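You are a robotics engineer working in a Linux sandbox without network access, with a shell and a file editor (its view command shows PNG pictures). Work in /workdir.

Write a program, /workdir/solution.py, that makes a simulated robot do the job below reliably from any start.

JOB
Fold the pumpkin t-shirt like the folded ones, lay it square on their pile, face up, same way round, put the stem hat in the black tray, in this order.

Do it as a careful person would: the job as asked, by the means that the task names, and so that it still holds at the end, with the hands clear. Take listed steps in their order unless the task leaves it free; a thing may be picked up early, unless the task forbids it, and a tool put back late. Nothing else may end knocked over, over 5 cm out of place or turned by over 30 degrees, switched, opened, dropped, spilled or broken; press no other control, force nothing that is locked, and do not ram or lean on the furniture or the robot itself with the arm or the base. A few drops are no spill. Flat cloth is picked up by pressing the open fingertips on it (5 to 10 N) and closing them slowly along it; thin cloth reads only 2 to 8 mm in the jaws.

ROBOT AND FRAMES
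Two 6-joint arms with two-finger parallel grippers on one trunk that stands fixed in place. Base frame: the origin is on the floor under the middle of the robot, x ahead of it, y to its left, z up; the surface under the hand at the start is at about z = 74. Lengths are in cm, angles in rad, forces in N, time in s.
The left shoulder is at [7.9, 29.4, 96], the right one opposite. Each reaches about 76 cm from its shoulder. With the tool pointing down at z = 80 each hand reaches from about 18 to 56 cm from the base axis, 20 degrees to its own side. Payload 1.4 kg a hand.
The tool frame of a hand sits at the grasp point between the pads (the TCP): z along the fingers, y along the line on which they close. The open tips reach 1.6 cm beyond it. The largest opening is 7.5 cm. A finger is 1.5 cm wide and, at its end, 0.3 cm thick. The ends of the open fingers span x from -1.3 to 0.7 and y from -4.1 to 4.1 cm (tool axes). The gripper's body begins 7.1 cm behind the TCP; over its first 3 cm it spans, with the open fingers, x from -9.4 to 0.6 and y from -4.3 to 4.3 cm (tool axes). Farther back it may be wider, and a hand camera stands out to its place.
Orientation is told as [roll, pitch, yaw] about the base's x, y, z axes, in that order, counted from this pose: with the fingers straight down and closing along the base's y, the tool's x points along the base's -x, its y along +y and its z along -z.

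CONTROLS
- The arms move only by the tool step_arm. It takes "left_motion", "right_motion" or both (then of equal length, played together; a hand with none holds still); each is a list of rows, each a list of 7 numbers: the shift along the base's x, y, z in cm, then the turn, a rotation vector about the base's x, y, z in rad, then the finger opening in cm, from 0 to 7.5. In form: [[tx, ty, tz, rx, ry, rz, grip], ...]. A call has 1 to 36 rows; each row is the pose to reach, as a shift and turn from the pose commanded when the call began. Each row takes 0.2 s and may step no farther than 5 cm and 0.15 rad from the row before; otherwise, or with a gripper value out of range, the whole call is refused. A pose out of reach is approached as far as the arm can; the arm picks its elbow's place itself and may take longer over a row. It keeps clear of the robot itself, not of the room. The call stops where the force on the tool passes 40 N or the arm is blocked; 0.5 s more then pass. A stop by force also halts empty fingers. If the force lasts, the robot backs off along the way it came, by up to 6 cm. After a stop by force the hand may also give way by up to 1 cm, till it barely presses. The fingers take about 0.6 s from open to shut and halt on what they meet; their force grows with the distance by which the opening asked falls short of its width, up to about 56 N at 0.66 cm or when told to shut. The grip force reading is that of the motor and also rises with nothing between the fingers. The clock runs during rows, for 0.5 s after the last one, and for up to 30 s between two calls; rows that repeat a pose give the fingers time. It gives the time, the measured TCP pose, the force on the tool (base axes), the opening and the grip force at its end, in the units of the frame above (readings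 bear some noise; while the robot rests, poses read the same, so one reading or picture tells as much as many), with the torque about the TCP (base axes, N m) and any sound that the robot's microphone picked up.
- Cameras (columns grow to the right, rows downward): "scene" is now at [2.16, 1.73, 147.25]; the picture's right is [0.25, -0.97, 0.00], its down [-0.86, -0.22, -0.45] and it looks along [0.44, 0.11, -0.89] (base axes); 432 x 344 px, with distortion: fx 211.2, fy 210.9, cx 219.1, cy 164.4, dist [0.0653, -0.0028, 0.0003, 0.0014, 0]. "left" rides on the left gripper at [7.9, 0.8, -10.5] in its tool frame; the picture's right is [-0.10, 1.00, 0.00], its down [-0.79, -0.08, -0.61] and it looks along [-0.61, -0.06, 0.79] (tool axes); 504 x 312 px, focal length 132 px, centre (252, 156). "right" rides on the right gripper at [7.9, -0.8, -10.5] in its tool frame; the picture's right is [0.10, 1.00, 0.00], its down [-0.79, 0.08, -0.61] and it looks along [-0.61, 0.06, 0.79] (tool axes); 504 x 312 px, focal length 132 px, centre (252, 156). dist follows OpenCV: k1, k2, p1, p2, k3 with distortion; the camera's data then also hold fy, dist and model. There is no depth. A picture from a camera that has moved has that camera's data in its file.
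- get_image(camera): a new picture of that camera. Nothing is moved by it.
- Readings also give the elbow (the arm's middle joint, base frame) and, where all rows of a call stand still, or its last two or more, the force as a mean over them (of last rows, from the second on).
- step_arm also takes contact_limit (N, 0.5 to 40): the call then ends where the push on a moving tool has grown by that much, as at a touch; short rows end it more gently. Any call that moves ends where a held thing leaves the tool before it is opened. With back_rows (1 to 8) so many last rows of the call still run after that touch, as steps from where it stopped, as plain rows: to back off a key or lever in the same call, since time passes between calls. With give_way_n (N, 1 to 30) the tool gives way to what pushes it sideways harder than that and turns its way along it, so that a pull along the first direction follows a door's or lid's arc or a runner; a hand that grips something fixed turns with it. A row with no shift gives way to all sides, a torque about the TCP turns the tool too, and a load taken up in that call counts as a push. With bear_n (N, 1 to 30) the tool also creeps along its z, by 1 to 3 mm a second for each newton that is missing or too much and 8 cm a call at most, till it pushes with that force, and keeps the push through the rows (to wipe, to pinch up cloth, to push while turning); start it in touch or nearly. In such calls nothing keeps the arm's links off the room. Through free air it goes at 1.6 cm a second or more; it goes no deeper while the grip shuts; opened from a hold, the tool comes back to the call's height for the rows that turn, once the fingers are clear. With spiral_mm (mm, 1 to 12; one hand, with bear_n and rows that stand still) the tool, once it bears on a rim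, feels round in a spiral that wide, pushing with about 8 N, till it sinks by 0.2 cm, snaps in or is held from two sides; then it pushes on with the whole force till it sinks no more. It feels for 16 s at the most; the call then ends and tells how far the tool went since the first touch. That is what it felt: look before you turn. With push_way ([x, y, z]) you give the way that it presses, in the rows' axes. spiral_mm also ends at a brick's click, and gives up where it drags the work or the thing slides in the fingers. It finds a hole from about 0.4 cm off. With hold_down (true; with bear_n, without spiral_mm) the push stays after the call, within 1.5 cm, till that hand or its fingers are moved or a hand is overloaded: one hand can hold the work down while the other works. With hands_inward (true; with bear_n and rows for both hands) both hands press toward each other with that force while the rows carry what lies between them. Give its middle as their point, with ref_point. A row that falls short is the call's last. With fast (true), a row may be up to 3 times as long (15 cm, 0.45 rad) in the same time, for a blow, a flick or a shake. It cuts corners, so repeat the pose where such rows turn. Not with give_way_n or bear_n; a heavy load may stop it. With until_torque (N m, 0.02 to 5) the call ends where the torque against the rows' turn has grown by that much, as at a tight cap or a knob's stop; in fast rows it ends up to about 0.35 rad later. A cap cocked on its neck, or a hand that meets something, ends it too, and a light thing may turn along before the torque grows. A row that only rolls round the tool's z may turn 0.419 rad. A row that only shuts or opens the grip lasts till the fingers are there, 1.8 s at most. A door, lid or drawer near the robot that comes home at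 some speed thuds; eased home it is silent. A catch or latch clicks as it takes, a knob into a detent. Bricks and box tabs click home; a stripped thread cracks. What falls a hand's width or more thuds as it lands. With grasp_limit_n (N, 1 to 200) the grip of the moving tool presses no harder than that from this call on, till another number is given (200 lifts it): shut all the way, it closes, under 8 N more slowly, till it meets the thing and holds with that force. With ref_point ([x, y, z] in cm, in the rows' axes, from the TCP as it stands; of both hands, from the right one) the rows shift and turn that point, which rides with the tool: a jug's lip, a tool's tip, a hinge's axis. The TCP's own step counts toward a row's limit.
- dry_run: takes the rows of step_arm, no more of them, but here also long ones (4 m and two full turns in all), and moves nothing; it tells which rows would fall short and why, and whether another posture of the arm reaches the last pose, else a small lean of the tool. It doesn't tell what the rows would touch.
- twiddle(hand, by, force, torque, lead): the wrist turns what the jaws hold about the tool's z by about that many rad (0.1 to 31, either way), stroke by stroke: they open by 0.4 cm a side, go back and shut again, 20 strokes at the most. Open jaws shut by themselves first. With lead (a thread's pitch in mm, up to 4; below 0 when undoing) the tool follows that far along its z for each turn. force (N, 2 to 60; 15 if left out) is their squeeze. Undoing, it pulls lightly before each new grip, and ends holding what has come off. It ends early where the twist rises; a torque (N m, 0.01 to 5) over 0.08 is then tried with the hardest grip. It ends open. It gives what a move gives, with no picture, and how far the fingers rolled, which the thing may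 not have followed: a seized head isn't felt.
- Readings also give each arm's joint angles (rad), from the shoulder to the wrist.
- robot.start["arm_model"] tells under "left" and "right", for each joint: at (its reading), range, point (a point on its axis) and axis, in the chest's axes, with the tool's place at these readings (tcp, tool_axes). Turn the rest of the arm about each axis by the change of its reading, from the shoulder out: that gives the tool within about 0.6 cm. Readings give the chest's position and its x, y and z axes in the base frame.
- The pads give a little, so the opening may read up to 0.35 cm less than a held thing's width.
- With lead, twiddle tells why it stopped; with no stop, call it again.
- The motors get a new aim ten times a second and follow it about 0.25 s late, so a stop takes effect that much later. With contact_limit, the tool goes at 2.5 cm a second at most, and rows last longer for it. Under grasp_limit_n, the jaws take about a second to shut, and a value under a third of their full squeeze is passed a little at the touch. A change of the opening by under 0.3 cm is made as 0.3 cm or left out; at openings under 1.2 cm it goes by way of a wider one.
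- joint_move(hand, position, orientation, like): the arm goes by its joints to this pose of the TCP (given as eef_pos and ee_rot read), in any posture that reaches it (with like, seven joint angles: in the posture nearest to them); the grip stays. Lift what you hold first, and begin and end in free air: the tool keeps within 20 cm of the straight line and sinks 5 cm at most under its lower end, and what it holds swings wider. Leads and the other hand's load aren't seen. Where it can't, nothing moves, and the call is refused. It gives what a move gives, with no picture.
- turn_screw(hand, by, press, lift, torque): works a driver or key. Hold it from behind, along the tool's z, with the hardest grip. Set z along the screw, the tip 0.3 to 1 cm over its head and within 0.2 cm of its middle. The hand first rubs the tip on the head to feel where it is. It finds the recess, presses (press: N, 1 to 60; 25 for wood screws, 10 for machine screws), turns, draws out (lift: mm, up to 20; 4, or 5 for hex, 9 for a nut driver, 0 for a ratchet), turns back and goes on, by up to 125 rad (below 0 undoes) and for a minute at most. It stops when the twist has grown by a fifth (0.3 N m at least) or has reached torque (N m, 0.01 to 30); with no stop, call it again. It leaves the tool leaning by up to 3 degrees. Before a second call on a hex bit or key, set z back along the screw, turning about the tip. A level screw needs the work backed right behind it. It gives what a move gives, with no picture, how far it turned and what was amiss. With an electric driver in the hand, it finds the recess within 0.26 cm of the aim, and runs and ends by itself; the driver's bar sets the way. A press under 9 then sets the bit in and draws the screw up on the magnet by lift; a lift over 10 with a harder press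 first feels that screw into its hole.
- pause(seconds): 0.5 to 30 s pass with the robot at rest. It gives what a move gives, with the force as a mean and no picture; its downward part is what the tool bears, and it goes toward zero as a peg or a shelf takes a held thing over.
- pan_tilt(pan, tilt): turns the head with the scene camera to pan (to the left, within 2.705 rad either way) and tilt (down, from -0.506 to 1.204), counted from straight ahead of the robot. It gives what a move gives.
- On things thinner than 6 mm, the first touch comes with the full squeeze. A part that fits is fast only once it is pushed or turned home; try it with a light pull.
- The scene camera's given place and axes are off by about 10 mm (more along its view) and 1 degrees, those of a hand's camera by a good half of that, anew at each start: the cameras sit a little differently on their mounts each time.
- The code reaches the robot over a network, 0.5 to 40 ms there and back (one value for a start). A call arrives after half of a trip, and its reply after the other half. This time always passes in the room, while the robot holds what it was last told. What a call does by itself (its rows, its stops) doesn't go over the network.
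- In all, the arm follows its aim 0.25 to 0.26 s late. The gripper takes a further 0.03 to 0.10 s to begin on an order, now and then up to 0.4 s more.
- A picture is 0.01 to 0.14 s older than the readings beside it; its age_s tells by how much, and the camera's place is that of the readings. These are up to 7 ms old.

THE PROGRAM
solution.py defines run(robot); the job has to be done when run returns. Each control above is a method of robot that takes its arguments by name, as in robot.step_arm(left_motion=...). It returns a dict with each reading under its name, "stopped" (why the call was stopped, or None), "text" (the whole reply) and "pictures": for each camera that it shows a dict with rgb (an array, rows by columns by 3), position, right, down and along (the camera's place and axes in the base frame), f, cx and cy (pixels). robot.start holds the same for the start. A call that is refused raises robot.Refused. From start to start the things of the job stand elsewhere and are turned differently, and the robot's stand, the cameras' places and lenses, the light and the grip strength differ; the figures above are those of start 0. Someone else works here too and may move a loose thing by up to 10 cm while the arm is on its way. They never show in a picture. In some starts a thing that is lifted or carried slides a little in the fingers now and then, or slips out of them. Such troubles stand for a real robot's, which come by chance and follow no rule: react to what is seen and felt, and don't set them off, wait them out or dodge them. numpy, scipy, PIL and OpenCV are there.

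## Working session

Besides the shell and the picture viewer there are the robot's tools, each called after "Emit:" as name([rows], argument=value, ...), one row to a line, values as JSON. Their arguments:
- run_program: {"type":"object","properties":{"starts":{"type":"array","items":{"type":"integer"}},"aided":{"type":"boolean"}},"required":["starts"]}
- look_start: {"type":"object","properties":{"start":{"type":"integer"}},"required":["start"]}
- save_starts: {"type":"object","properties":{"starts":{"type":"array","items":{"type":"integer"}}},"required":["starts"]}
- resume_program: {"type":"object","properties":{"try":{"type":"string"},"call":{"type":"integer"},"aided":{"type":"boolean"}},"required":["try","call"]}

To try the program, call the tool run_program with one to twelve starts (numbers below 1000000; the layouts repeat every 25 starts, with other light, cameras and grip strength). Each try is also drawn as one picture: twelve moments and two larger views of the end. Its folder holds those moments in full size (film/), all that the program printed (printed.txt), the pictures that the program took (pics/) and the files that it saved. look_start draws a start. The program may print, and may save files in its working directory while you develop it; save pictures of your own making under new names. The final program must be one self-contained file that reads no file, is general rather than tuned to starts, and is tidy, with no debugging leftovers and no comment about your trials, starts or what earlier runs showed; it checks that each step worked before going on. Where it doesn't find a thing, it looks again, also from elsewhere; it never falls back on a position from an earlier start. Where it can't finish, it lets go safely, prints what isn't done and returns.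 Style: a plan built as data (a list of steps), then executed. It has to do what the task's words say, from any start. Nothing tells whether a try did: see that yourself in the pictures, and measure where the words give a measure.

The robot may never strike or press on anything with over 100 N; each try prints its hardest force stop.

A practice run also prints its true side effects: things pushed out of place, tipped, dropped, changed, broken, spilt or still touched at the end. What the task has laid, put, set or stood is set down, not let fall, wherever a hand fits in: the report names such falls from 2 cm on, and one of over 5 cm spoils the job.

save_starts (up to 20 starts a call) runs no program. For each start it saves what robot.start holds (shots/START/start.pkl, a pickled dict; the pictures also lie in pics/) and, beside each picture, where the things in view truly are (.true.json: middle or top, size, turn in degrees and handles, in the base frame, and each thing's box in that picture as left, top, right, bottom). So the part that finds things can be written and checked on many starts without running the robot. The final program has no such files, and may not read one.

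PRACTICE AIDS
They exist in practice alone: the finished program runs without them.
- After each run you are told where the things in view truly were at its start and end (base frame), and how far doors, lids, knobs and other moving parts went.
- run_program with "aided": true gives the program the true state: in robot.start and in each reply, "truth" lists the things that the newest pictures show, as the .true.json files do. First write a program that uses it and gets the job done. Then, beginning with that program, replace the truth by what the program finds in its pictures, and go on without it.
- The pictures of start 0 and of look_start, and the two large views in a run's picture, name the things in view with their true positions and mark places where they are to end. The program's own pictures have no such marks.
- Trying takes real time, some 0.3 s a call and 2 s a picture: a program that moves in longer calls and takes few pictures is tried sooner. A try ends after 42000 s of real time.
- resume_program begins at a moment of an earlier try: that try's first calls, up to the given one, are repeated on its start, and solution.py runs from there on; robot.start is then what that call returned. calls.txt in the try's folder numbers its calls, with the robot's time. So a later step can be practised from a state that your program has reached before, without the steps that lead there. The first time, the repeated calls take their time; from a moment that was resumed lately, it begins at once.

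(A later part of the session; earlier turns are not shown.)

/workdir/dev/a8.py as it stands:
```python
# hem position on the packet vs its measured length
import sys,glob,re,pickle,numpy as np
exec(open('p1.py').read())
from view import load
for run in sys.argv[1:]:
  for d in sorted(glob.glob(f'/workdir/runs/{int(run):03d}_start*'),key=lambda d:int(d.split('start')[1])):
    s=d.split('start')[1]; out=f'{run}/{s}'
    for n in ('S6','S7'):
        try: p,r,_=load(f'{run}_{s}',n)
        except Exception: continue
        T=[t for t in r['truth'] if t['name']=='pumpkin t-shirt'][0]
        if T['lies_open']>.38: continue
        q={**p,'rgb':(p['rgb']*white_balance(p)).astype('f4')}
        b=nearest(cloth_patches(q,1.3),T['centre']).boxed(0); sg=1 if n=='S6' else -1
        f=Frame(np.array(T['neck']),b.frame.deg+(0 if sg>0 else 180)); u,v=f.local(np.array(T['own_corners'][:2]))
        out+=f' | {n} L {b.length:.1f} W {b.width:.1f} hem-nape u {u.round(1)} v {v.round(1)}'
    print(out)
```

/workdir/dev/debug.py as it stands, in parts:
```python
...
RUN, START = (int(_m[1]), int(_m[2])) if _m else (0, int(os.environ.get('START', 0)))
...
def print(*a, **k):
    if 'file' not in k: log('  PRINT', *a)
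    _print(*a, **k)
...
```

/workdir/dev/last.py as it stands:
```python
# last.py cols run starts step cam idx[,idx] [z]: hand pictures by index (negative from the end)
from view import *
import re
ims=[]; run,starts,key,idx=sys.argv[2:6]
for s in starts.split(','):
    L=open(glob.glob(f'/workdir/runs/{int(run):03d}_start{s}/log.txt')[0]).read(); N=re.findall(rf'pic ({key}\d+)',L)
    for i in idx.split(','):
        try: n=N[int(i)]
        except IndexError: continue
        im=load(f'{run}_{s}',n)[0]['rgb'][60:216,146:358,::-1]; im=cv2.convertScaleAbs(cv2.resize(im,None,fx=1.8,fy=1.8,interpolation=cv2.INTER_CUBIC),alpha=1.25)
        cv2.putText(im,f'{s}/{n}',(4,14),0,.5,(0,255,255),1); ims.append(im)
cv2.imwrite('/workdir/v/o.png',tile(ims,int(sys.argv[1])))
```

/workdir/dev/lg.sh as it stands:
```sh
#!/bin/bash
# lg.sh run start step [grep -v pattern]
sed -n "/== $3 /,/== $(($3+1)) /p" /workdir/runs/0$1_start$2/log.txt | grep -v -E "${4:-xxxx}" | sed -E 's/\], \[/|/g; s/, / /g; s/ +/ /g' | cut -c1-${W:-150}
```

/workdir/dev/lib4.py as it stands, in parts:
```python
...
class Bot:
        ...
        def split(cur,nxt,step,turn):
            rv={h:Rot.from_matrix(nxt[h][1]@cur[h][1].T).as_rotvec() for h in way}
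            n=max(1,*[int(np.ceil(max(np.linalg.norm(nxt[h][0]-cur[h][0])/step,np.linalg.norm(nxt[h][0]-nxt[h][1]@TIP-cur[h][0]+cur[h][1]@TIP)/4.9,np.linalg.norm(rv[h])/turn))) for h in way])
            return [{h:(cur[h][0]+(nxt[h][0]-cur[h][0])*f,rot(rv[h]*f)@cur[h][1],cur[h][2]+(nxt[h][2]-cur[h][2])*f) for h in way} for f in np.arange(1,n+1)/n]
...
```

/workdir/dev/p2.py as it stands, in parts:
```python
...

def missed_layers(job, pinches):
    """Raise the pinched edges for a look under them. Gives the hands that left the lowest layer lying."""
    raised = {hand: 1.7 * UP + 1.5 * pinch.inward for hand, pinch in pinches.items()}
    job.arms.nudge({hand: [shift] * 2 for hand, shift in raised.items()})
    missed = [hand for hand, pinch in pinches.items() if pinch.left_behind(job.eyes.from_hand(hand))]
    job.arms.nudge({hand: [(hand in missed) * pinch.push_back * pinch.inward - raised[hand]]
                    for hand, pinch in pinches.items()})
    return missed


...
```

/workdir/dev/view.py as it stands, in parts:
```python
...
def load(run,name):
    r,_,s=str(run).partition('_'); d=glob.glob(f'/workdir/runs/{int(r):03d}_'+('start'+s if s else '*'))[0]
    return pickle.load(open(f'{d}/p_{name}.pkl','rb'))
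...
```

View /workdir/v/o.png

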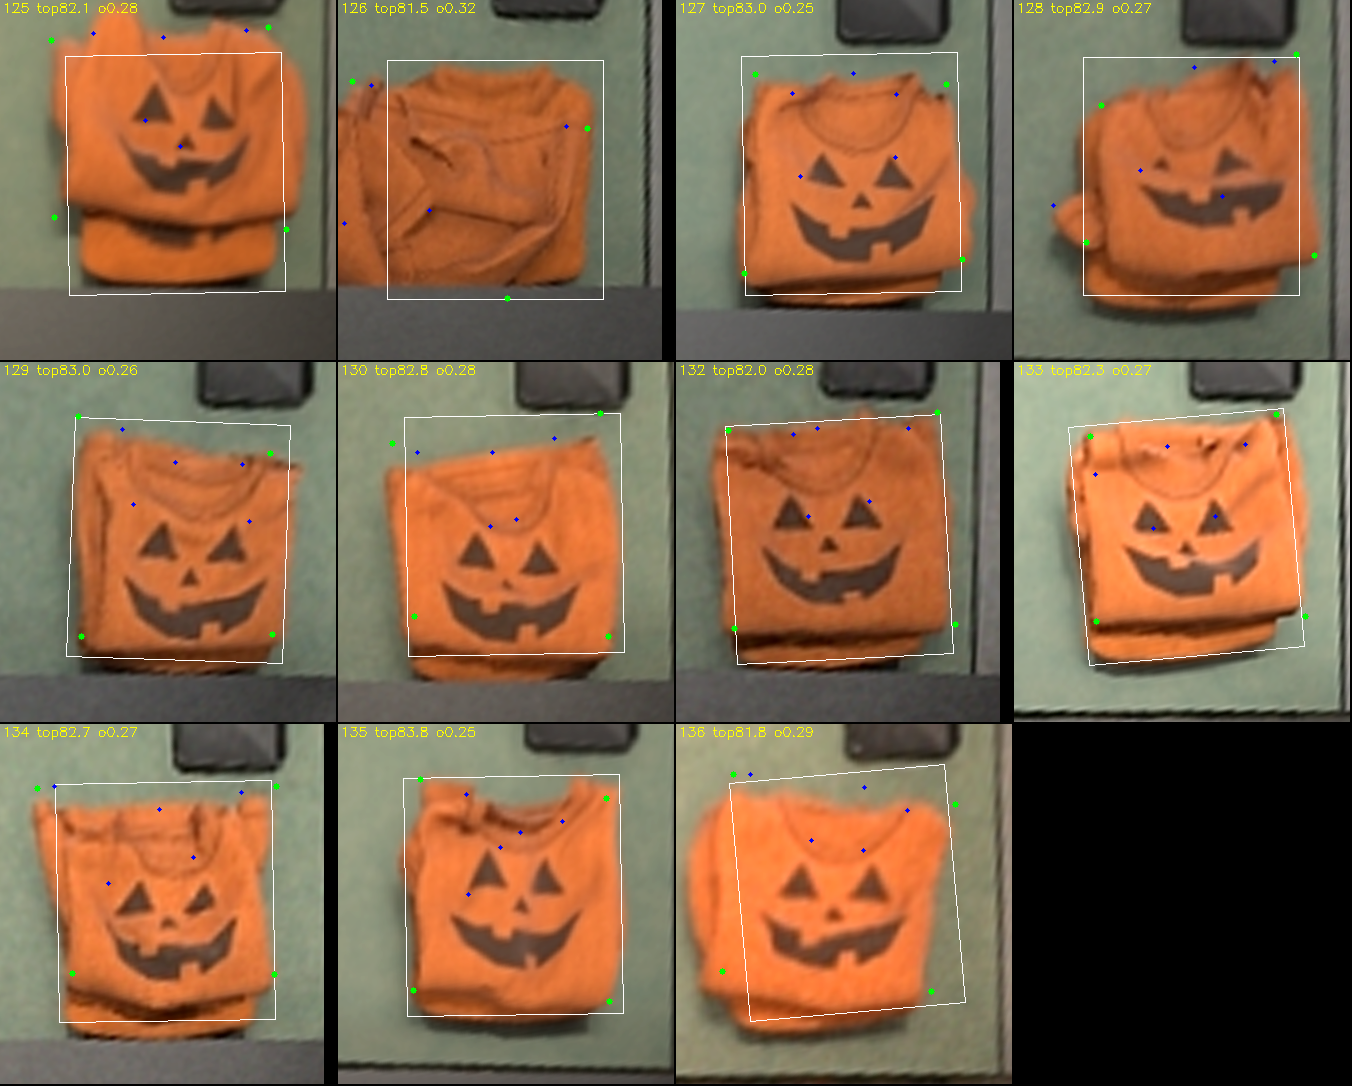

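```bash
cd /workdir/dev; K=5 python3 sv.py 12 27/S3,S5,S6,S7/125-136; python3 a1.py 27 | cut -c1-200; python3 a8.py 27 | cut -c1-200
```

```text
125 w[24.  21.  18.6] hem v[-11.1   8.1] tipL[28.5 -2.8] tipR[27.7  1.1] top77.9 |l o0.21 in0.2 d[-0.3 21.5  4.6] n1 |l o0.17 in-0.6 d[-0.6 22.   2.6] n3
126 w[18.1 18.3 18.5] hem v[-5.2  5.6] tipL[30.1 -4.9] tipR[30.6  1.6] top77.0 |l o0.22 in0.7 d[ 1.5 21.7  4.3] n4 |l o0.22 in-0.2 d[ 0.6 21.9  2. ] n2
127 w[19.1 18.3 17.8] hem v[-6.6  6.1] tipL[30.1 -4. ] tipR[30.8  2.7] top77.0 |l o0.2 in0.9 d[ 1.5 21.6  4.9] n1 |l o0.2 in0.4 d[ 0.9 21.9  2.7] n3
128 w[22.3 19.3 17.3] hem v[-8.9  8.4] tipL[28.2 -4.3] tipR[28.9  0.9] top78.3 |l o0.2 in1.3 d[-0.5 21.6  5.1] n1 |r o0.2 in2.5 d[-1.8 20.3  5.2] n1
129 w[15.8 15.6 15.5] hem v[-4.1  4.2] tipL[31.4 -5.2] tipR[30.6  6.8] top77.1 |l o0.27 in1.1 d[ 1.5 21.8  4.9] n1 |r o0.28 in1.4 d[-1.  20.3  5.3] n2
130 w[16.6 17.2 18. ] hem v[-5.6  5.6] tipL[31.1 -4.1] tipR[30.7  3.1] top76.5 |l o0.21 in1.4 d[ 1.7 21.4  4.8] n3 |l o0.21 in0.7 d[ 0.6 22.   3.1] n1
131 w[23.3 20.  16.3] hem v[-8.6 10.3] tipL[28.1 -3.2] tipR[30.2 -0.6] top78.4 |l o0.22 in1.0 d[-0.8 21.7  4.2] n5 |l o0.16 in-0.4 d[ 0.8 21.9  2.2] n3
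132 w[18.9 18.8 19.5] hem v[-4.7  4.8] tipL[30.2 -4. ] tipR[31.1  2.2] top76.7 |l o0.26 in0.3 d[ 0.9 21.8  3.8] n4 |l o0.21 in-0.1 d[ 1.3 22.1  2.2] n1
133 w[18.1 17.6 17.3] hem v[-6.3  4.6] tipL[31.2 -4.5] tipR[27.5  1.3] top78.8 |l o0.3 in1.6 d[ 1.5 21.7  5. ] n5 |r o0.18 in2.0 d[-0.8 20.2  3.8] n2
134 w[20.3 18.3 17. ] hem v[-7.4  7.5] tipL[29.2 -5.2] tipR[28.2  2.2] top78.0 |l o0.25 in1.5 d[-0.2 21.5  4.5] n1 |l o0.19 in1.6 d[-0.7 21.9  3.9] n1
135 w[17.7 17.6 18. ] hem v[-5.3  4. ] tipL[30.3 -5.4] tipR[32.6 -1.3] top78.8 |l o0.19 in1.1 d[ 1.1 21.6  4.7] n2 |l o0.13 in1.0 d[ 1.5 21.7  3.1] n2
136 w[18.8 19.3 19.8] hem v[-6.4  6. ] tipL[31.5 -4.1] tipR[29.5  1.4] top76.9 |l o0.27 in1.2 d[ 1.7 21.6  4. ] n3 |r o0.24 in2.4 d[-1.1 20.4  4.5] n3
27/125 | S6 L 20.8 W 19.8 hem-nape u [-4.5 -3.6] v [-4.7  8.1] | S7 L 22.0 W 19.5 hem-nape u [-4.2 -3.9] v [-5.   7.7]
27/126 | S6 L 19.8 W 18.5 hem-nape u [-4.4 -4.5] v [-5.4  5.2] | S7 L 21.1 W 17.9 hem-nape u [-4.5 -4.1] v [-5.3  5.2]
27/127 | S6 L 19.5 W 17.7 hem-nape u [-4.1 -4.3] v [-5.5  5.3] | S7 L 20.7 W 18.0 hem-nape u [-4.5 -3.7] v [-4.9  5.7]
27/128 | S6 L 19.6 W 20.5 hem-nape u [-2.6 -4.1] v [-11.5   6.3] | S7 L 20.8 W 20.0 hem-nape u [-2.8 -3.6] v [-11.3   6.4]
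27/129 | S6 L 19.6 W 15.2 hem-nape u [-4.  -4.9] v [-5.5  3.7] | S7 L 20.3 W 15.4 hem-nape u [-3.5 -4.6] v [-6.1  3.1]
27/130 | S6 L 19.3 W 16.9 hem-nape u [-3.4 -4.3] v [-6.  6.] | S7 L 20.4 W 17.0 hem-nape u [-3.3 -4.1] v [-5.6  5.8]
27/131 | S6 L 19.7 W 20.9 hem-nape u [-1.9 -4.1] v [-12.2   7.4] | S7 L 20.4 W 19.9 hem-nape u [-2.2 -2.6] v [-11.1   7.8]
27/132 | S6 L 19.6 W 19.1 hem-nape u [-2.8 -3.6] v [-3.1  5.8] | S7 L 21.1 W 18.3 hem-nape u [-2.4 -3.8] v [-3.7  5.4]
27/133 | S6 L 20.5 W 18.3 hem-nape u [-6.1 -5.3] v [-7.9  4.3] | S7 L 21.4 W 18.3 hem-nape u [-6.4 -4.9] v [-7.3  4.3]
27/134 | S6 L 20.1 W 17.4 hem-nape u [-5.2 -5.6] v [-7.4  7.7] | S7 L 21.3 W 17.9 hem-nape u [-4.7 -5.3] v [-7.7  7.6]
27/135 | S6 L 19.9 W 17.0 hem-nape u [-4.3 -4.8] v [-4.9  4.3] | S7 L 20.9 W 17.1 hem-nape u [-4.  -4.4] v [-4.7  4.3]
27/136 | S6 L 19.8 W 18.6 hem-nape u [-3.9 -5.3] v [-7.2  4.7] | S7 L 20.7 W 18.6 hem-nape u [-3.3 -5.1] v [-7.6  4.1]
```

View /workdir/v/o.png

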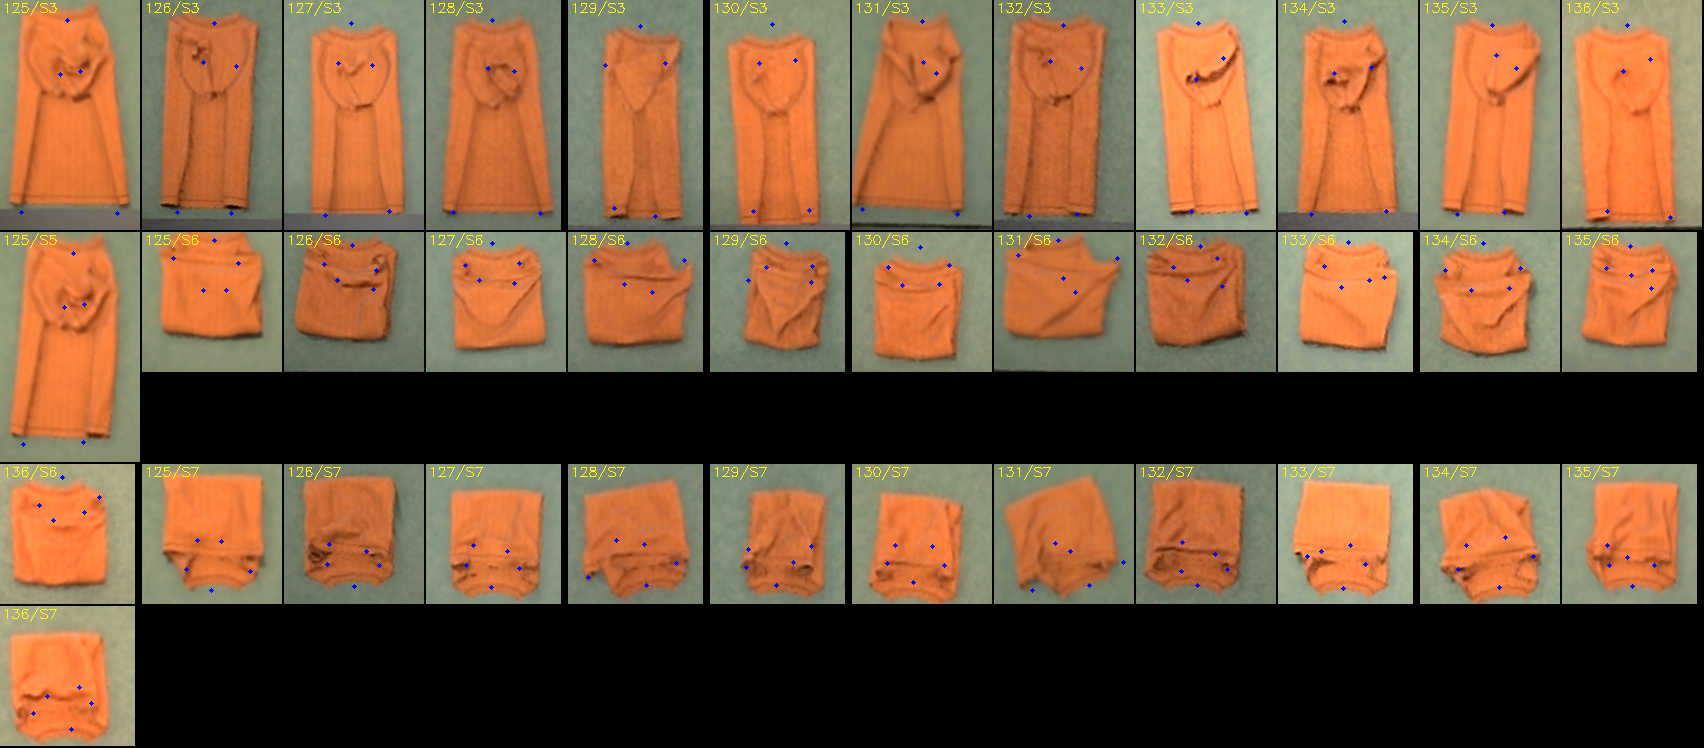

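```bash
cd /workdir/dev; for s in 125 126 127 128 129 130 132 133 134 135 136; do echo -n "$s: "; awk '/^== 9/,/^== 10/' ../runs/027_start$s/log.txt | grep -E " lift |missed_layers|PRINT|widen|STOP|stair" | sed -E 's/.* lift //; s/\[[-0-9. ]+\]\[[-0-9 ]+\] F\[[-0-9 ]+\]//g; s/  > //; s/missed_layers/M/; s/PRINT Trouble in .*: /!/' | tr '\n' ';' | cut -c1-520; echo; done; for s in 125 126 127 128 129 130 131 132 133 134 135 136; do echo -n "$s hem: "; awk '/^== 6/,/^== 7/' ../runs/027_start$s/log.txt | grep -E " lift |missed_layers|PRINT|widen|STOP|stair" | sed -E 's/.* lift //; s/\[[-0-9. ]+\]\[[-0-9 ]+\] F\[[-0-9 ]+\]//g; s/  > //; s/missed_layers/M/; s/PRINT Trouble in .*: /!/' | tr '\n' ';' | cut -c1-300; echo; done
```

```text
125: l o0.21/56 r o0.0/38 ;145 [176] M l o0.21/56 ;147 [177] M l o0.21/55 ;M [];r o0.23/22 ;156 [187] M r o0.23/22 ;158 [188] M r o0.23/22 ;M [];widen 5.6;164 [199] widen_grip l o0.8/49 r o0.47/53 ;l o0.78/48 r o0.47/52 ;

126: l o0.0/26 r o0.18/52 ;127 [157] M r o0.18/52 ;129 [158] M r o0.18/52 ;M [];l o0.0/12 ;l o0.0/41 ;l o0.0/6 ;  !the fingers do not get hold of the cloth;l o0.0/26 r o0.26/52 ;175 [207] M r o0.26/52 ;177 [208] M r o0.26/52 ;M [];l o0.0/41 ;l o0.0/35 ;l o0.14/37 ;202 [236] M l o0.13/37 ;204 [237] M l o0.14/36 ;M [];widen 4.316044172923133;210 [248] widen_grip l o0.3/52 r o0.11/53 ;l o0.3/52 r o0.11/53 ;

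127: stair depth 5.6190916712185395;l o0.7/45 r o0.78/13 ;132 [160] M l o0.7/45 r o0.78/13 ;135 [161] M l o0.7/45 r o0.78/13 ;M [];

128: l o0.0/6 r o0.0/31 ;l o0.15/19 r o0.0/29 ;145 [172] M l o0.15/19 ;147 [173] M l o0.15/18 ;M [];r o0.0/44 ;r o0.0/44 ;  !the fingers do not get hold of the cloth;l o0.2/34 r o0.31/58 ;197 [229] M l o0.2/33 r o0.31/58 ;200 [229] M l o0.2/33 r o0.31/58 ;M [];widen 3.929531035069227;206 [241] widen_grip l o0.44/58 r o0.77/14 ;l o0.44/58 r o0.75/13 ;

129: l o0.18/53 r o0.0/40 ;123 [151] M l o0.18/53 ;125 [152] M l o0.18/53 ;M [];r o0.17/42 ;138 [167] M r o0.17/43 ;140 [168] M r o0.17/43 ;M [];widen 3.8;146 [179] widen_grip l o0.62/37 r o0.69/25 ;l o0.62/37 r o0.69/24 ;

130: l o0.0/36 r o0.06/58 ;l o0.18/58 r o0.18/24 ;131 [153] M l o0.18/58 r o0.18/23 ;134 [154] M l o0.18/58 r o0.18/23 ;M [];widen 3.8;140 [165] widen_grip l o0.57/7 r o0.72/14 ;l o0.57/7 r o0.72/13 ;

132: l o0.11/56 r o0.0/18 ;130 [159] M l o0.11/56 ;132 [160] M l o0.11/55 ;M [];r o0.16/44 ;141 [169] M r o0.16/44 ;143 [170] M r o0.16/44 ;M [];widen 4.36554647065146;149 [182] widen_grip l o0.82/31 r o0.68/6 ;l o0.79/30 r o0.42/58 ;

133: l o0.0/38 r o0.0/34 ;l o0.0/17 r o0.0/39 ;l o0.0/39 r o0.0/18 ;l o0.0/35 r o0.18/45 ;159 [190] M r o0.18/45 ;161 [191] M r o0.18/45 ;M [];  !the fingers do not get hold of the cloth;l o0.0/39 r o0.36/6 ;178 [206] M r o0.36/6 ;180 [207] M r o0.36/6 ;M [];l o0.15/35 ;189 [216] M l o0.15/36 ;191 [217] M l o0.15/36 ;M [];widen 4.660416666666668;197 [228] widen_grip l o0.84/11 r o0.69/12 ;l o0.81/8 r o0.69/11 ;

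134: l o0.27/50 r o0.0/2 ;121 [148] M l o0.27/50 ;123 [149] M l o0.27/50 ;M [];r o0.25/49 ;132 [159] M r o0.25/50 ;134 [160] M r o0.25/50 ;M [];widen 4.322286033371925;140 [171] widen_grip l o0.72/22 r o0.51/50 ;l o0.72/22 r o0.51/50 ;

135: stair depth 5.783333333333337;l o0.82/10 r o0.71/7 ;116 [137] M l o0.82/10 r o0.42/55 ;119 [138] M l o0.82/10 r o0.4/55 ;M [];

136: l o0.0/41 r o0.0/5 ;l o0.14/33 r o0.0/0 ;145 [177] M l o0.14/32 ;147 [178] M l o0.14/33 ;M [];r o0.0/41 ;r o0.0/38 ;  !the fingers do not get hold of the cloth;l o0.0/2 r o0.24/24 ;189 [222] M r o0.24/23 ;191 [223] M r o0.24/24 ;M [];l o0.1/53 ;200 [233] M l o0.1/53 ;202 [234] M l o0.1/52 ;M [];widen 3.884989075959;208 [245] widen_grip l o0.44/53 r o0.48/53 ;l o0.44/53 r o0.44/53 ;

125 hem: l o0.21/56 r o0.3/56 ;89 [113] M l o0.21/56 r o0.3/56 ;92 [114] M l o0.21/56 r o0.3/56 ;M [];

126 hem: l o0.37/53 r o0.29/53 ;72 [93] M l o0.37/53 r o0.29/53 ;75 [94] M l o0.37/54 r o0.29/53 ;M [];

127 hem: l o0.31/51 r o0.42/31 ;74 [96] M l o0.31/51 r o0.42/31 ;77 [97] M l o0.31/51 r o0.42/31 ;M [];

128 hem: l o0.22/58 r o0.29/56 ;69 [89] M l o0.22/58 r o0.29/56 ;72 [89] M l o0.22/58 r o0.29/56 ;M [];

129 hem: l o0.29/53 r o0.29/53 ;69 [90] M l o0.29/53 r o0.29/53 ;72 [91] M l o0.29/52 r o0.29/53 ;M [];

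130 hem: l o0.39/58 r o0.42/57 ;70 [87] M l o0.39/58 r o0.42/56 ;73 [88] M l o0.39/58 r o0.42/57 ;M [];

131 hem: l o0.24/50 r o0.51/5 ;78 [97] M l o0.24/50 r o0.51/5 ;81 [98] M l o0.24/50 r o0.51/5 ;M [];

132 hem: l o0.32/58 r o0.34/58 ;75 [96] M l o0.32/58 r o0.34/58 ;78 [97] M l o0.32/58 r o0.34/58 ;M [];

133 hem: l o0.27/50 r o0.18/50 ;76 [102] M l o0.27/50 r o0.18/50 ;79 [102] M l o0.27/49 r o0.18/50 ;M [];

134 hem: l o0.47/6 r o0.49/7 ;70 [90] M l o0.47/7 r o0.49/7 ;73 [91] M l o0.47/7 r o0.49/7 ;M [];

135 hem: l o0.4/45 r o0.34/55 ;59 [73] M l o0.4/46 r o0.34/55 ;62 [74] M l o0.4/46 r o0.34/54 ;M [];

136 hem: l o0.54/10 r o0.44/12 ;79 [104] M l o0.54/10 r o0.44/13 ;82 [104] M l o0.54/10 r o0.44/13 ;M [];
```

```bash
cd /workdir/dev; W=175 ./lg.sh 27 133 9 "rise|park|come" | head -50; cat z.py | head -30
```

```text
== 9 take the folded shirt by its open end (call 114) bias [-0.3 0.1]
116 pic 9l0 [[37.6 21.1 75.1|35.9 9.5 76.0|38.6 18.4 74.6|39.7 12.6 75.5]] [31.1 13.9 74.2] 77.7
 > match [-0.4 0. ] q0.95 at [29.92 19.93]
117 pic 9r0 [[37.6 21.1 75.1|35.9 9.5 76.0|38.6 18.4 74.6|39.7 12.6 75.5]] [31.1 13.9 74.2] 77.7
 > match [ 0.7 -0.7] q0.98 at [31.02 9.13]
118 [152] land_on_edges l[30.5 20.3 77.8][13 -32 -97] F[0 0 1] o5.49/0 r[32. 10. 78.3][-14 -33 97] F[0 1 0] o5.58/0 
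119 pic 9l1 [[37.6 21.1 75.1|35.9 9.5 76.0|38.6 18.4 74.6|39.7 12.6 75.5]] [31.1 13.9 74.2] 77.7
 > match [ 0.2 -0.6] q0.92 at [30.12 19.33]
120 pic 9r1 [[37.6 21.1 75.1|35.9 9.5 76.0|38.6 18.4 74.6|39.7 12.6 75.5]] [31.1 13.9 74.2] 77.7
 > match [ 0.2 -1.7] q0.97 at [31.22 8.13]
121 [153] land_on_edges l[30.8 19.4 75.7][13 -32 -97] F[0 1 1] o3.87/0 r[31.9 9.1 75.8][-14 -32 97] F[0 0 0] o3.9/0 
122 [155] press l[30.8 19.4 74.6][13 -32 -97] F[-2 1 5] o3.87/0 r[31.9 9.1 74.8][-14 -33 97] F[-1 -3 8] o3.9/0 
123 pic 9l2 [[37.6 21.1 75.1|35.8 9.5 75.9|38.6 18.4 74.6|39.7 12.6 75.5]] [31.1 13.9 74.2] 77.7
 > match [ 0. -0.6] q0.82 at [30.12 18.73]
124 pic 9r2 [[37.6 21.1 75.1|35.8 9.5 75.9|38.6 18.4 74.6|39.7 12.6 75.5]] [31.1 13.9 74.2] 77.7
 > match [-0.1 0.2] q0.89 at [31.12 9.43]
125 [158] pinch_up l[32.8 19.1 74.2][14 -33 -98] F[-1 0 5] o0.0/37 r[34.1 9.9 74.6][-14 -34 98] F[-1 0 5] o0.0/34 
126 [159] lift l[32.4 19.7 76.1][12 -33 -97] F[1 -1 -2] o0.0/38 r[33.8 8.9 75.7][-11 -31 96] F[0 0 -1] o0.0/34 
127 [160] pinch_up l[32.5 19.8 76.2][12 -32 -97] F[0 0 0] o5.55/0 r[34. 9. 76.2][-12 -32 97] F[0 0 0] o5.52/0 
128 [161] land_on_edges l[31.1 19.6 77.4][16 -32 -99] F[1 1 0] o5.55/0 r[32.4 8.9 77.8][-16 -32 99] F[1 2 -1] o5.52/0 
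129 pic 9l3 [[37.6 21.1 75.0|36.3 9.4 76.1|38.6 18.4 74.6|39.7 12.6 75.5]] [31.4 14.0 74.2] 77.5
 > match [0.1 1. ] q0.93 at [30.22 19.73]
130 pic 9r3 [[37.6 21.1 75.0|36.3 9.4 76.1|38.6 18.4 74.6|39.7 12.6 75.5]] [31.4 14.0 74.2] 77.5
 > match [0.5 0.9] q0.99 at [31.62 10.33]
131 [162] land_on_edges l[31. 20.3 75.6][17 -32 -99] F[0 0 1] o4.14/0 r[32.4 9.7 76.2][-17 -32 99] F[1 0 0] o4.11/0 
132 [164] press l[31. 20.3 74.8][17 -33 -99] F[0 0 3] o4.14/0 r[32.5 9.9 75. ][-17 -32 99] F[-1 -4 7] o4.11/0 
133 pic 9l4 [[37.6 21.2 75.0|36.3 9.4 76.1|38.6 18.4 74.6|39.7 12.6 75.5]] [31.4 14.0 74.2] 77.5
 > match [ 0.1 -0.8] q0.85 at [30.32 18.93]
134 pic 9r4 [[37.6 21.2 75.0|36.3 9.4 76.1|38.6 18.4 74.6|39.7 12.6 75.5]] [31.4 14.0 74.2] 77.5
 > match [-0.1 -0.1] q0.98 at [31.52 10.33]
135 [166] pinch_up l[33.4 20.1 74.2][18 -33 -100] F[-2 0 5] o0.0/17 r[34.7 10.6 74.7][-18 -34 100] F[-1 -2 3] o0.0/39 
136 [167] lift l[33. 20.4 75.9][16 -32 -99] F[0 0 0] o0.0/17 r[34.3 9.7 76. ][-15 -31 98] F[-1 -1 -1] o0.0/39 
137 [169] pinch_up l[33.2 20.6 75.9][15 -32 -98] F[-1 -2 0] o5.46/0 r[34.5 9.8 76.2][-15 -31 98] F[0 0 -1] o5.55/0 
138 [170] land_on_edges l[31.5 20.1 77.5][20 -32 -101] F[1 0 -2] o5.46/0 r[33.1 9.5 78.1][-20 -31 101] F[1 1 -1] o5.55/0 
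139 pic 9l5 [[37.6 21.2 75.0|36.4 9.5 76.2|38.6 18.4 74.6|39.8 12.6 75.5]] [31.4 14.0 74.2] 77.5
 > match [0. 0.2] q0.92 at [30.32 19.13]
140 pic 9r5 [[37.6 21.2 75.0|36.4 9.5 76.2|38.6 18.4 74.6|39.8 12.6 75.5]] [31.4 14.0 74.2] 77.5
 > match [0.5 0.3] q0.97 at [32.02 10.63]
141 [171] land_on_edges l[31. 20.1 75.7][20 -32 -101] F[0 1 0] o4.26/0 r[33.2 9.7 76.5][-20 -32 101] F[1 0 1] o4.35/0 
142 [173] press l[31.1 20.1 74.9][21 -32 -101] F[2 0 0] o4.26/0 r[33.2 9.8 75.1][-20 -32 101] F[-2 -5 9] o4.35/0 
143 [175] press l[31.1 20.1 74.9][21 -32 -101] F[-1 2 6] o4.26/0 
144 pic 9l6 [[37.6 21.2 75.0|36.4 9.5 76.2|38.6 18.4 74.6|39.8 12.6 75.5]] [31.4 14.0 74.2] 77.5
 > match [ 0.1 -0.3] q0.83 at [30.42 18.83]
145 pic 9r6 [[37.6 21.2 75.0|36.4 9.5 76.2|38.6 18.4 74.6|39.8 12.6 75.5]] [31.4 14.0 74.2] 77.5
 > match [-0.2 0. ] q0.97 at [31.82 10.53]
146 [177] pinch_up l[33.6 19.7 74.2][22 -32 -102] F[-1 2 5] o0.0/38 r[35.4 10.4 74.7][-21 -33 102] F[-1 -1 3] o0.0/18 
147 [178] lift l[33.2 20.1 75.9][19 -32 -101] F[0 -1 -1] o0.0/39 r[35.1 9.5 76.3][-19 -31 100] F[0 0 -2] o0.0/18 
148 [180] pinch_up l[33.3 20.2 76. ][19 -32 -100] F[-1 -1 -1] o5.46/0 r[35.2 9.5 76.6][-19 -31 100] F[0 1 -1] o5.55/0 
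149 [181] land_on_edges l[31.6 20.2 77.4][23 -31 -103] F[1 0 0] o5.46/0 r[33.6 9.5 78. ][-23 -30 102] F[2 1 -1] o5.55/0 
150 pic 9l7 [[37.7 21.1 75.1|36.7 9.3 76.2|38.8 18.3 74.6|40.0 12.5 75.4]] [31.7 13.9 74.2] 77.5
# z.py cols run/start/name,name .. : close-ups round the finger tips
from view import *
import re
ims=[]; K=float(os.environ.get('K',3))
for spec in sys.argv[2:]:
    run,starts,names=spec.split('/')
    for s in starts.split(','):
      for n in names.split(','):
        try:
            if '-' in n:
                key,i=n.split('-'); L=open(glob.glob(f'/workdir/runs/{int(run):03d}_start{s}/log.txt')[0]).read(); n=re.findall(rf'pic ({key}\d+)',L)[-int(i)]
            im=load(f'{run}_{s}',n)[0]['rgb'][112:192,202:302,::-1]
        except Exception: continue
        im=cv2.resize(im,None,fx=K,fy=K,interpolation=cv2.INTER_CUBIC); im=(255*(im/255.)**.75).astype('u1')
        cv2.putText(im,f'{s}/{n}',(4,14),0,.5,(0,255,255),1); ims.append(im)
cv2.imwrite('/workdir/v/o.png',tile(ims,int(sys.argv[1])))
```

```bash
cd /workdir/dev; cat > a12.py <<'E'
# a12.py RUN [name]: laid shirt in the pile's frame (pile: u +-9.95, v +-9, nape 8.7)
from view import *
run=sys.argv[1]; names=sys.argv[2:] or ['11s0','S11']
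for d in sorted(glob.glob(f'/workdir/runs/{int(run):03d}_start*')):
    s=d.split('start')[-1]; prev=None
    for name in names:
        try: p,r,_=load(f'{run}_{s}',name)
        except Exception: continue
        P=[t for t in r['truth'] if t['name'].startswith('folded')]; T=[t for t in r['truth'] if t['name']=='pumpkin t-shirt'][0]
        if not P: continue
        P=max(P,key=lambda t:t['centre'][2]); c=np.array(P['centre']); a=np.radians(P['yaw']+90); R=np.array([[np.cos(a),np.sin(a)],[-np.sin(a),np.cos(a)]])
        f=lambda q:(np.array(q)[...,:2]-c[:2])@R.T
        C=f(T['corners']); C=np.array([C[np.argmax(C@w)] for w in ((-1,1),(-1,-1),(1,1),(1,-1))])
        g=lambda q:'%5.1f,%5.1f'%tuple(q)
        out=f"NL{g(C[0])} NR{g(C[1])} FL{g(C[2])} FR{g(C[3])} nape{g(f(T['neck']))} z{T['neck'][2]-78.1:4.1f} hem{g(f(T['own_corners'][0]))}|{g(f(T['own_corners'][1]))} mid{g(f(T['centre']))} h{T['top_z']-78.1:.1f} o{T['lies_open']}"
        if out!=prev: print(s if prev is None else '  +',out)
        prev=out
E
python3 a12.py 27; grep -h -A0 -E "match_face" ../runs/027_start1{25,27,29,30,32,33,34,35,36}/log.txt | cut -c15-60 | tr '\n' ';'; python3 last.py 4 27 127,135 10l -3,-2,-1
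```

```text
125 NL -2.8, 11.1 NR -4.0, -8.2 FL 11.4, 10.9 FR 12.3, -7.5 nape 11.8,  2.3 z-1.9 hem 11.7,  7.0| 12.1, -5.6 mid  3.6,  1.6 h3.8 o0.29
  + NL -3.4, 10.2 NR -4.8, -9.2 FL 11.3, 10.1 FR 12.1, -8.0 nape 11.4,  0.8 z-1.4 hem 11.8,  6.6| 11.9, -6.1 mid  3.1,  0.5 h4.0 o0.28
126 NL -8.0, 16.9 NR -9.9, -1.0 FL  8.2, 11.9 FR  4.3, -7.7 nape -1.3, 15.6 z 0.8 hem  7.9, 10.3|  4.5, -5.9 mid -3.3,  8.5 h3.4 o0.32
127 NL -8.1,  9.0 NR -7.3, -9.2 FL  8.4,  7.9 FR  7.4, -8.0 nape  8.4, -0.3 z 1.2 hem  6.8,  4.8|  6.5, -3.9 mid -0.8,  0.0 h4.9 o0.25
128 NL -5.2,  8.6 NR -6.2,-10.3 FL  6.3,  7.4 FR 10.3, -8.8 nape  8.8, -0.7 z 2.6 hem -2.3, 11.3|  9.7, -7.0 mid -0.3, -1.0 h5.6 o0.26
  + NL -5.5,  8.8 NR -6.6,-10.2 FL  5.9,  7.5 FR 10.2, -8.7 nape  9.1, -0.2 z 1.0 hem -2.4, 11.5|  9.6, -6.9 mid -0.6, -0.9 h4.8 o0.27
129 NL -8.3,  7.8 NR -7.5, -8.1 FL 10.1,  8.8 FR  7.6, -7.3 nape  6.5,  0.5 z 2.1 hem  9.1,  5.0|  6.6, -5.1 mid -0.2,  0.1 h4.9 o0.26
130 NL -6.6,  8.8 NR -8.6, -7.4 FL  7.5, 10.1 FR  9.5, -7.0 nape  6.5,  2.4 z 0.6 hem  6.8,  8.1|  7.6, -3.0 mid -0.5,  0.7 h5.0 o0.27
  + NL -6.7,  8.4 NR -8.6, -7.7 FL  7.8, 10.1 FR 10.0, -7.4 nape  6.9,  1.7 z 0.5 hem  7.0,  8.0|  7.9, -3.4 mid -0.2,  0.4 h4.7 o0.28
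132 NL -6.9,  9.1 NR -7.6, -9.3 FL  9.6,  8.7 FR 10.2, -8.7 nape  9.4,  1.3 z 0.7 hem  9.0,  3.3|  9.0, -6.3 mid  0.7, -0.1 h3.9 o0.28
133 NL -6.3,  8.1 NR -7.4, -9.3 FL  9.1,  7.2 FR  9.5, -8.4 nape  7.7,  0.9 z 0.9 hem  5.8,  7.1|  7.2, -5.6 mid  0.3, -0.7 h4.2 o0.27
134 NL -5.0,  7.3 NR -5.5, -9.6 FL 10.0, 10.1 FR  8.7,-10.8 nape  8.7, -1.4 z 1.1 hem 10.2,  8.5|  8.7, -8.9 mid  1.4, -0.8 h5.2 o0.26
  + NL -5.9,  7.9 NR -6.3, -9.0 FL  9.6, 10.5 FR  9.4, -9.4 nape  7.7,  0.4 z 1.0 hem  9.8,  9.1|  9.0, -6.5 mid  0.7,  0.1 h4.6 o0.27
135 NL -7.6, 10.3 NR-10.1, -6.4 FL  9.6,  7.4 FR  6.2, -6.9 nape  3.4,  0.0 z 2.8 hem  7.6,  4.3|  5.3, -3.8 mid -1.2,  1.2 h5.6 o0.26
  + NL -7.8,  8.4 NR -8.9, -7.8 FL  9.8,  7.5 FR  8.0, -7.9 nape  5.3, -0.7 z 2.9 hem  8.5,  3.8|  6.1, -4.2 mid -0.4,  0.1 h5.7 o0.25
136 NL -5.5, 10.9 NR -8.5, -6.1 FL 11.0,  8.3 FR  7.4, -8.7 nape  9.0, -1.0 z 0.3 hem 10.7,  6.9|  6.8, -5.6 mid  0.6,  1.2 h4.1 o0.28
  + NL -5.6, 10.9 NR -8.8, -6.3 FL 10.7,  8.6 FR  6.6, -9.6 nape  8.6, -2.2 z 0.2 hem 10.6,  7.2|  6.4, -5.6 mid  0.3,  0.9 h3.7 o0.29
 shift [-0.92  1.44] turn -1.0 q0.77;; shift [4.86 1.78] turn 0.0 q0.86;; shift [3.39 1.05] turn -1.0 q0.75;; shift [3.25 0.81] turn -4.0 q0.72;; shift [-0.33  0.47] turn 2.0 q0.81;; shift [-1.02  0.52] turn 1.0 q0.95;; shift [-0.44  1.28] turn -1.0 q0.84;; shift [-0.16  0.69] turn -5.0 q0.88;; shift [1.06 0.5 ] turn 1.0 q0.84;; shift [0.92 0.14] turn 0.0 q0.76;; shift [ 2.02 -1.26] turn -4.0 q0.80;; shift [ 0.95 -0.09] turn 2.0 q0.80;; shift [-1.01  2.34] turn -11.0 q0.95;; shift [-0.02  0.73] turn -6.0 q0.91;; shift [0.05 0.9 ] turn -4.0 q0.91;; shift [1.13 1.2 ] turn -7.0 q0.94;; shift [0.81 0.71] turn -6.0 q0.92;; shift [0.83 0.57] turn -7.0 q0.91;
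```

View /workdir/v/o.png

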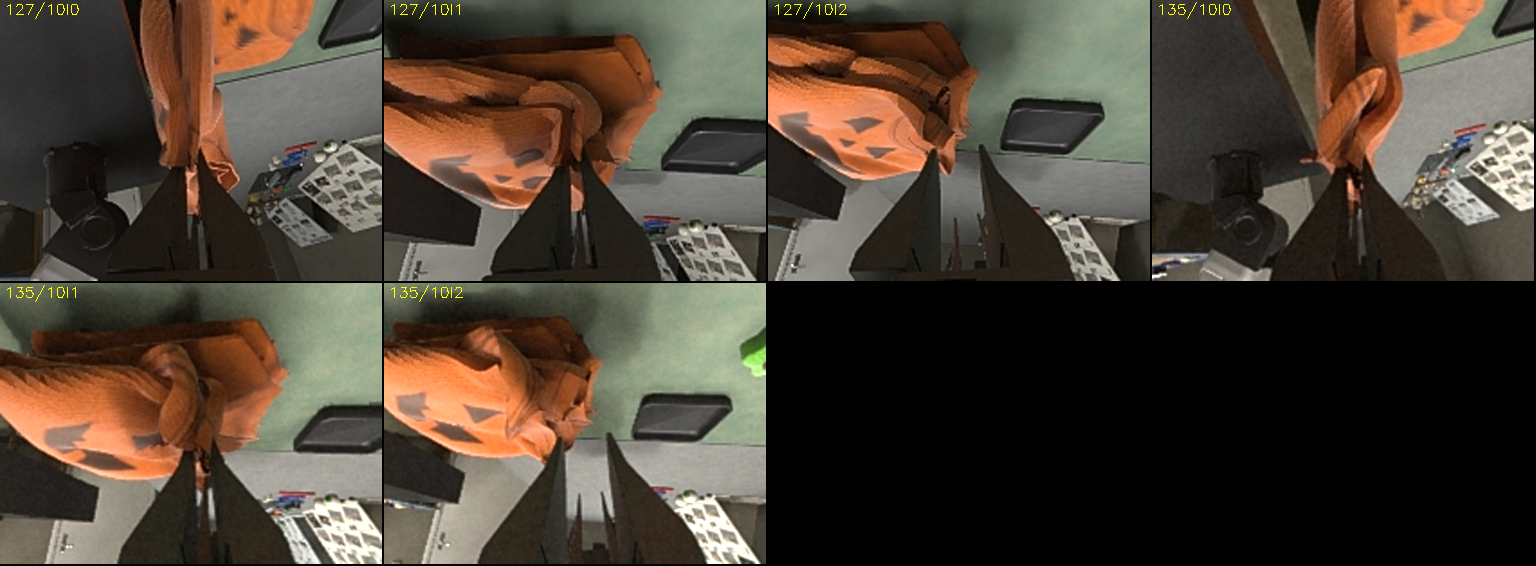

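```bash
cd /workdir/dev; for s in 127 135; do W=170 ./lg.sh 27 $s 9 "rise|park|come|pic 9r" | tail -n +7 | grep -v "missed_layers l" | tail -14;  W=170 ./lg.sh 27 $s 10 "rise|park|come|pic 10r"; done; python3 z.py 6 27/127,135/9l2,9l3,9l4,9r2,9r3,9r4
```

```text
 > match [ 0.2 -0.2] q1.00 at [32.31 6.38]
127 [153] land_on_edges l[36. 15.6 77.1][13 -32 -98] F[0 0 1] o4.9/0 
128 [155] press l[36.5 15.5 75.2][14 -32 -98] F[0 0 4] o4.9/0 
129 pic 9l4 [[37.8 14.9 74.9|37.1 4.8 75.2|41.7 13.6 74.6|40.4 6.7 75.5]] [33.3 10.0 74.2] 77.4
 > match [ 0.1 -0.1] q0.99 at [33.51 14.56]
130 [158] pinch_up l[40. 14.7 75.4][32 -31 -109] F[-1 0 6] o0.7/45 r[38.5 6.8 76.7][-32 -33 106] F[-1 -1 6] o0.81/14 
131 [159] lift l[39.6 15.6 76.1][27 -31 -105] F[-1 -1 0] o0.7/45 r[38.1 5.6 77.2][-27 -30 104] F[0 0 -1] o0.78/13 
133 pic 9l5 [[41.3 15.1 77.3|40.2 4.9 77.4|43.8 14.3 74.8|42.6 7.1 75.7]] [39.2 9.8 76.6] 78.9
 > missed_layers []
 > take_edge [11.07 6.03 -5.31]
136 [162] carry l[40.2 14.7 79.3][1 -33 -92] F[-1 0 1] o0.7/45 r[38.9 4.1 79.9][-2 -34 90] F[-1 0 1] o0.78/13 
137 pic 9l6 [[40.4 14.2 78.9|39.4 3.7 79.3|42.2 13.2 75.7|41.4 6.0 76.8]] [38.3 8.8 78.9] 80.6
 > after: True shirt [26.44 14.52] 1.0 box [42.56 9.08] -1.0 [20.71 17.9 1. ]
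== 10 lay it on the pile (call 138) bias [ 1.1 -0.7]
== 10 lay it on the pile (call 138) bias [ 1.1 -0.7]
139 [165] carry l[44.9 14.5 96.6][10 -33 -97] F[-1 0 -2] o0.7/44 r[43.8 3.8 96.7][-11 -33 95] F[2 3 0] o0.78/13 
140 [169] carry l[18.2 -18.2 96.3][11 -31 -92] F[0 -3 1] o0.7/44 r[18.9 -29.3 96.5][-13 -22 96] F[0 0 1] o0.78/13 
141 pic 10l0 [[18.7 -18.2 95.1|19.0 -27.2 96.2|18.6 -18.5 90.3|18.9 -26.3 91.3]] [17.0 -23.3 94.4] 97.4
143 [172] carry l[29. -17. 85.9][-5 -33 -82] F[-1 2 0] o0.67/45 r[29.3 -28.2 84.2][5 -33 92] F[-2 0 0] o0.78/12 
144 [174] carry l[32.2 -16.9 81.8][-8 -33 -80] F[-1 1 0] o0.67/44 r[32.9 -28. 80.8][9 -33 90] F[0 0 0] o0.78/13 
145 pic 10l1 [[32.6 -16.9 80.8|33.4 -26.4 81.6|28.4 -17.4 79.8|30.0 -25.2 78.6]] [31.2 -22.2 81.3] 82.7
146 [176] release l[37.6 -14.4 85.9][-9 -32 -80] F[4 -3 0] o2.49/0 r[38.5 -29.4 85.6][10 -33 89] F[0 0 0] o2.49/0 
147 pic 10l2 [[35.2 -16.7 79.6|35.1 -25.4 78.9|28.3 -17.4 80.0|29.9 -25.3 78.6]] [36.9 -21.8 79.3] 83.0
148 [177] let_fall l[34. -8.6 89.1][-10 -32 -80] F[1 -3 0] o2.49/0 r[36.3 -35.9 88.6][11 -31 87] F[2 0 -1] o2.49/0 
 > after: True shirt [26.44 14.52] 1.0 box [42.56 9.08] -1.0 [20.71 17.9 1. ]
== 11 set it square on the pile (call 148) bias [ 1.1 -0.7]
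 > match [0.3 0.4] q0.96 at [33.78 15.44]
111 [130] land_on_edges l[36.5 15.7 77.1][13 -32 -97] F[-1 0 0] o5.02/0 
112 [132] press l[37. 15.6 75. ][14 -32 -98] F[-1 0 6] o5.02/0 
113 pic 9l4 [[36.7 13.9 74.7|37.3 6.3 75.4|41.0 15.0 74.8|38.7 10.7 74.8]] [32.9 9.9 74.2] 78.0
 > match [0.3 0.3] q0.97 at [34.08 15.74]
114 [135] pinch_up l[40.4 15.1 74.7][31 -31 -107] F[-2 1 6] o0.84/11 r[38.9 6.4 74.9][-32 -33 107] F[-1 0 4] o0.78/10 
115 [136] lift l[40. 15.6 75.9][27 -31 -105] F[1 -1 -2] o0.82/10 r[38.5 5.8 75.7][-28 -30 105] F[-2 0 0] o0.71/7 
117 pic 9l5 [[40.8 14.7 78.7|41.3 6.4 77.1|43.9 15.2 75.3|41.7 11.1 76.3]] [39.0 10.3 75.8] 79.5
 > missed_layers []
 > take_edge [11.81 5.16 -4.93]
120 [139] carry l[40.3 15. 79.1][1 -34 -91] F[-2 0 0] o0.8/9 r[39.1 4.2 79.7][-2 -34 92] F[-1 0 0] o0.36/55 
121 pic 9l6 [[40.0 13.9 80.2|39.9 5.1 78.9|42.0 14.4 76.2|40.1 10.3 77.7]] [37.6 9.1 78.3] 81.0
 > after: True shirt [28.35 15.46] -4.4 box [43. 9.74] 0.0 [20.83 17.21 0.99]
== 10 lay it on the pile (call 122) bias [-0.4 -0.6]
== 10 lay it on the pile (call 122) bias [-0.4 -0.6]
123 [142] carry l[45.8 14.9 96.9][11 -33 -96] F[0 0 0] o0.8/10 r[43.6 4.1 96.6][-12 -33 97] F[0 1 -1] o0.36/55 
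124 [146] carry l[21.4 -13.4 96.4][12 -33 -97] F[2 -2 0] o0.8/9 r[21.1 -24.4 96.4][-12 -33 96] F[1 0 0] o0.36/55 
125 pic 10l0 [[20.5 -14.7 97.2|22.0 -23.8 95.7|21.2 -14.4 92.1|20.7 -18.2 94.4]] [19.3 -19.9 94.9] 98.1
127 [149] carry l[33.2 -13. 85.4][-5 -34 -88] F[-3 2 0] o0.8/9 r[32.8 -23.8 84.4][5 -34 87] F[-1 0 0] o0.36/55 
128 [150] carry l[37. -13.3 81.8][-9 -34 -85] F[-2 1 1] o0.8/9 r[37. -24.1 80.9][10 -33 85] F[-1 0 0] o0.36/55 
129 pic 10l1 [[36.6 -14.5 82.6|37.6 -23.3 79.6|32.5 -14.6 80.4|35.8 -17.9 80.1]] [34.7 -19.7 80.8] 83.3
130 [153] release l[42.5 -10.7 85.4][-10 -32 -84] F[-1 0 0] o2.5/0 r[42.4 -26.5 85.3][11 -33 84] F[0 1 -2] o2.48/0 
131 pic 10l2 [[40.2 -15.1 81.6|38.1 -23.2 78.7|32.3 -14.5 80.5|36.0 -17.8 80.1]] [36.1 -19.4 80.9] 83.7
132 [154] let_fall l[39.6 -4.8 88.9][-9 -33 -84] F[2 -1 0] o2.5/0 r[39.8 -32.5 88.3][10 -33 84] F[1 0 0] o2.48/0 
 > after: True shirt [28.35 15.46] -4.4 box [43. 9.74] 0.0 [20.83 17.21 0.99]
== 11 set it square on the pile (call 132) bias [-0.4 -0.6]
```

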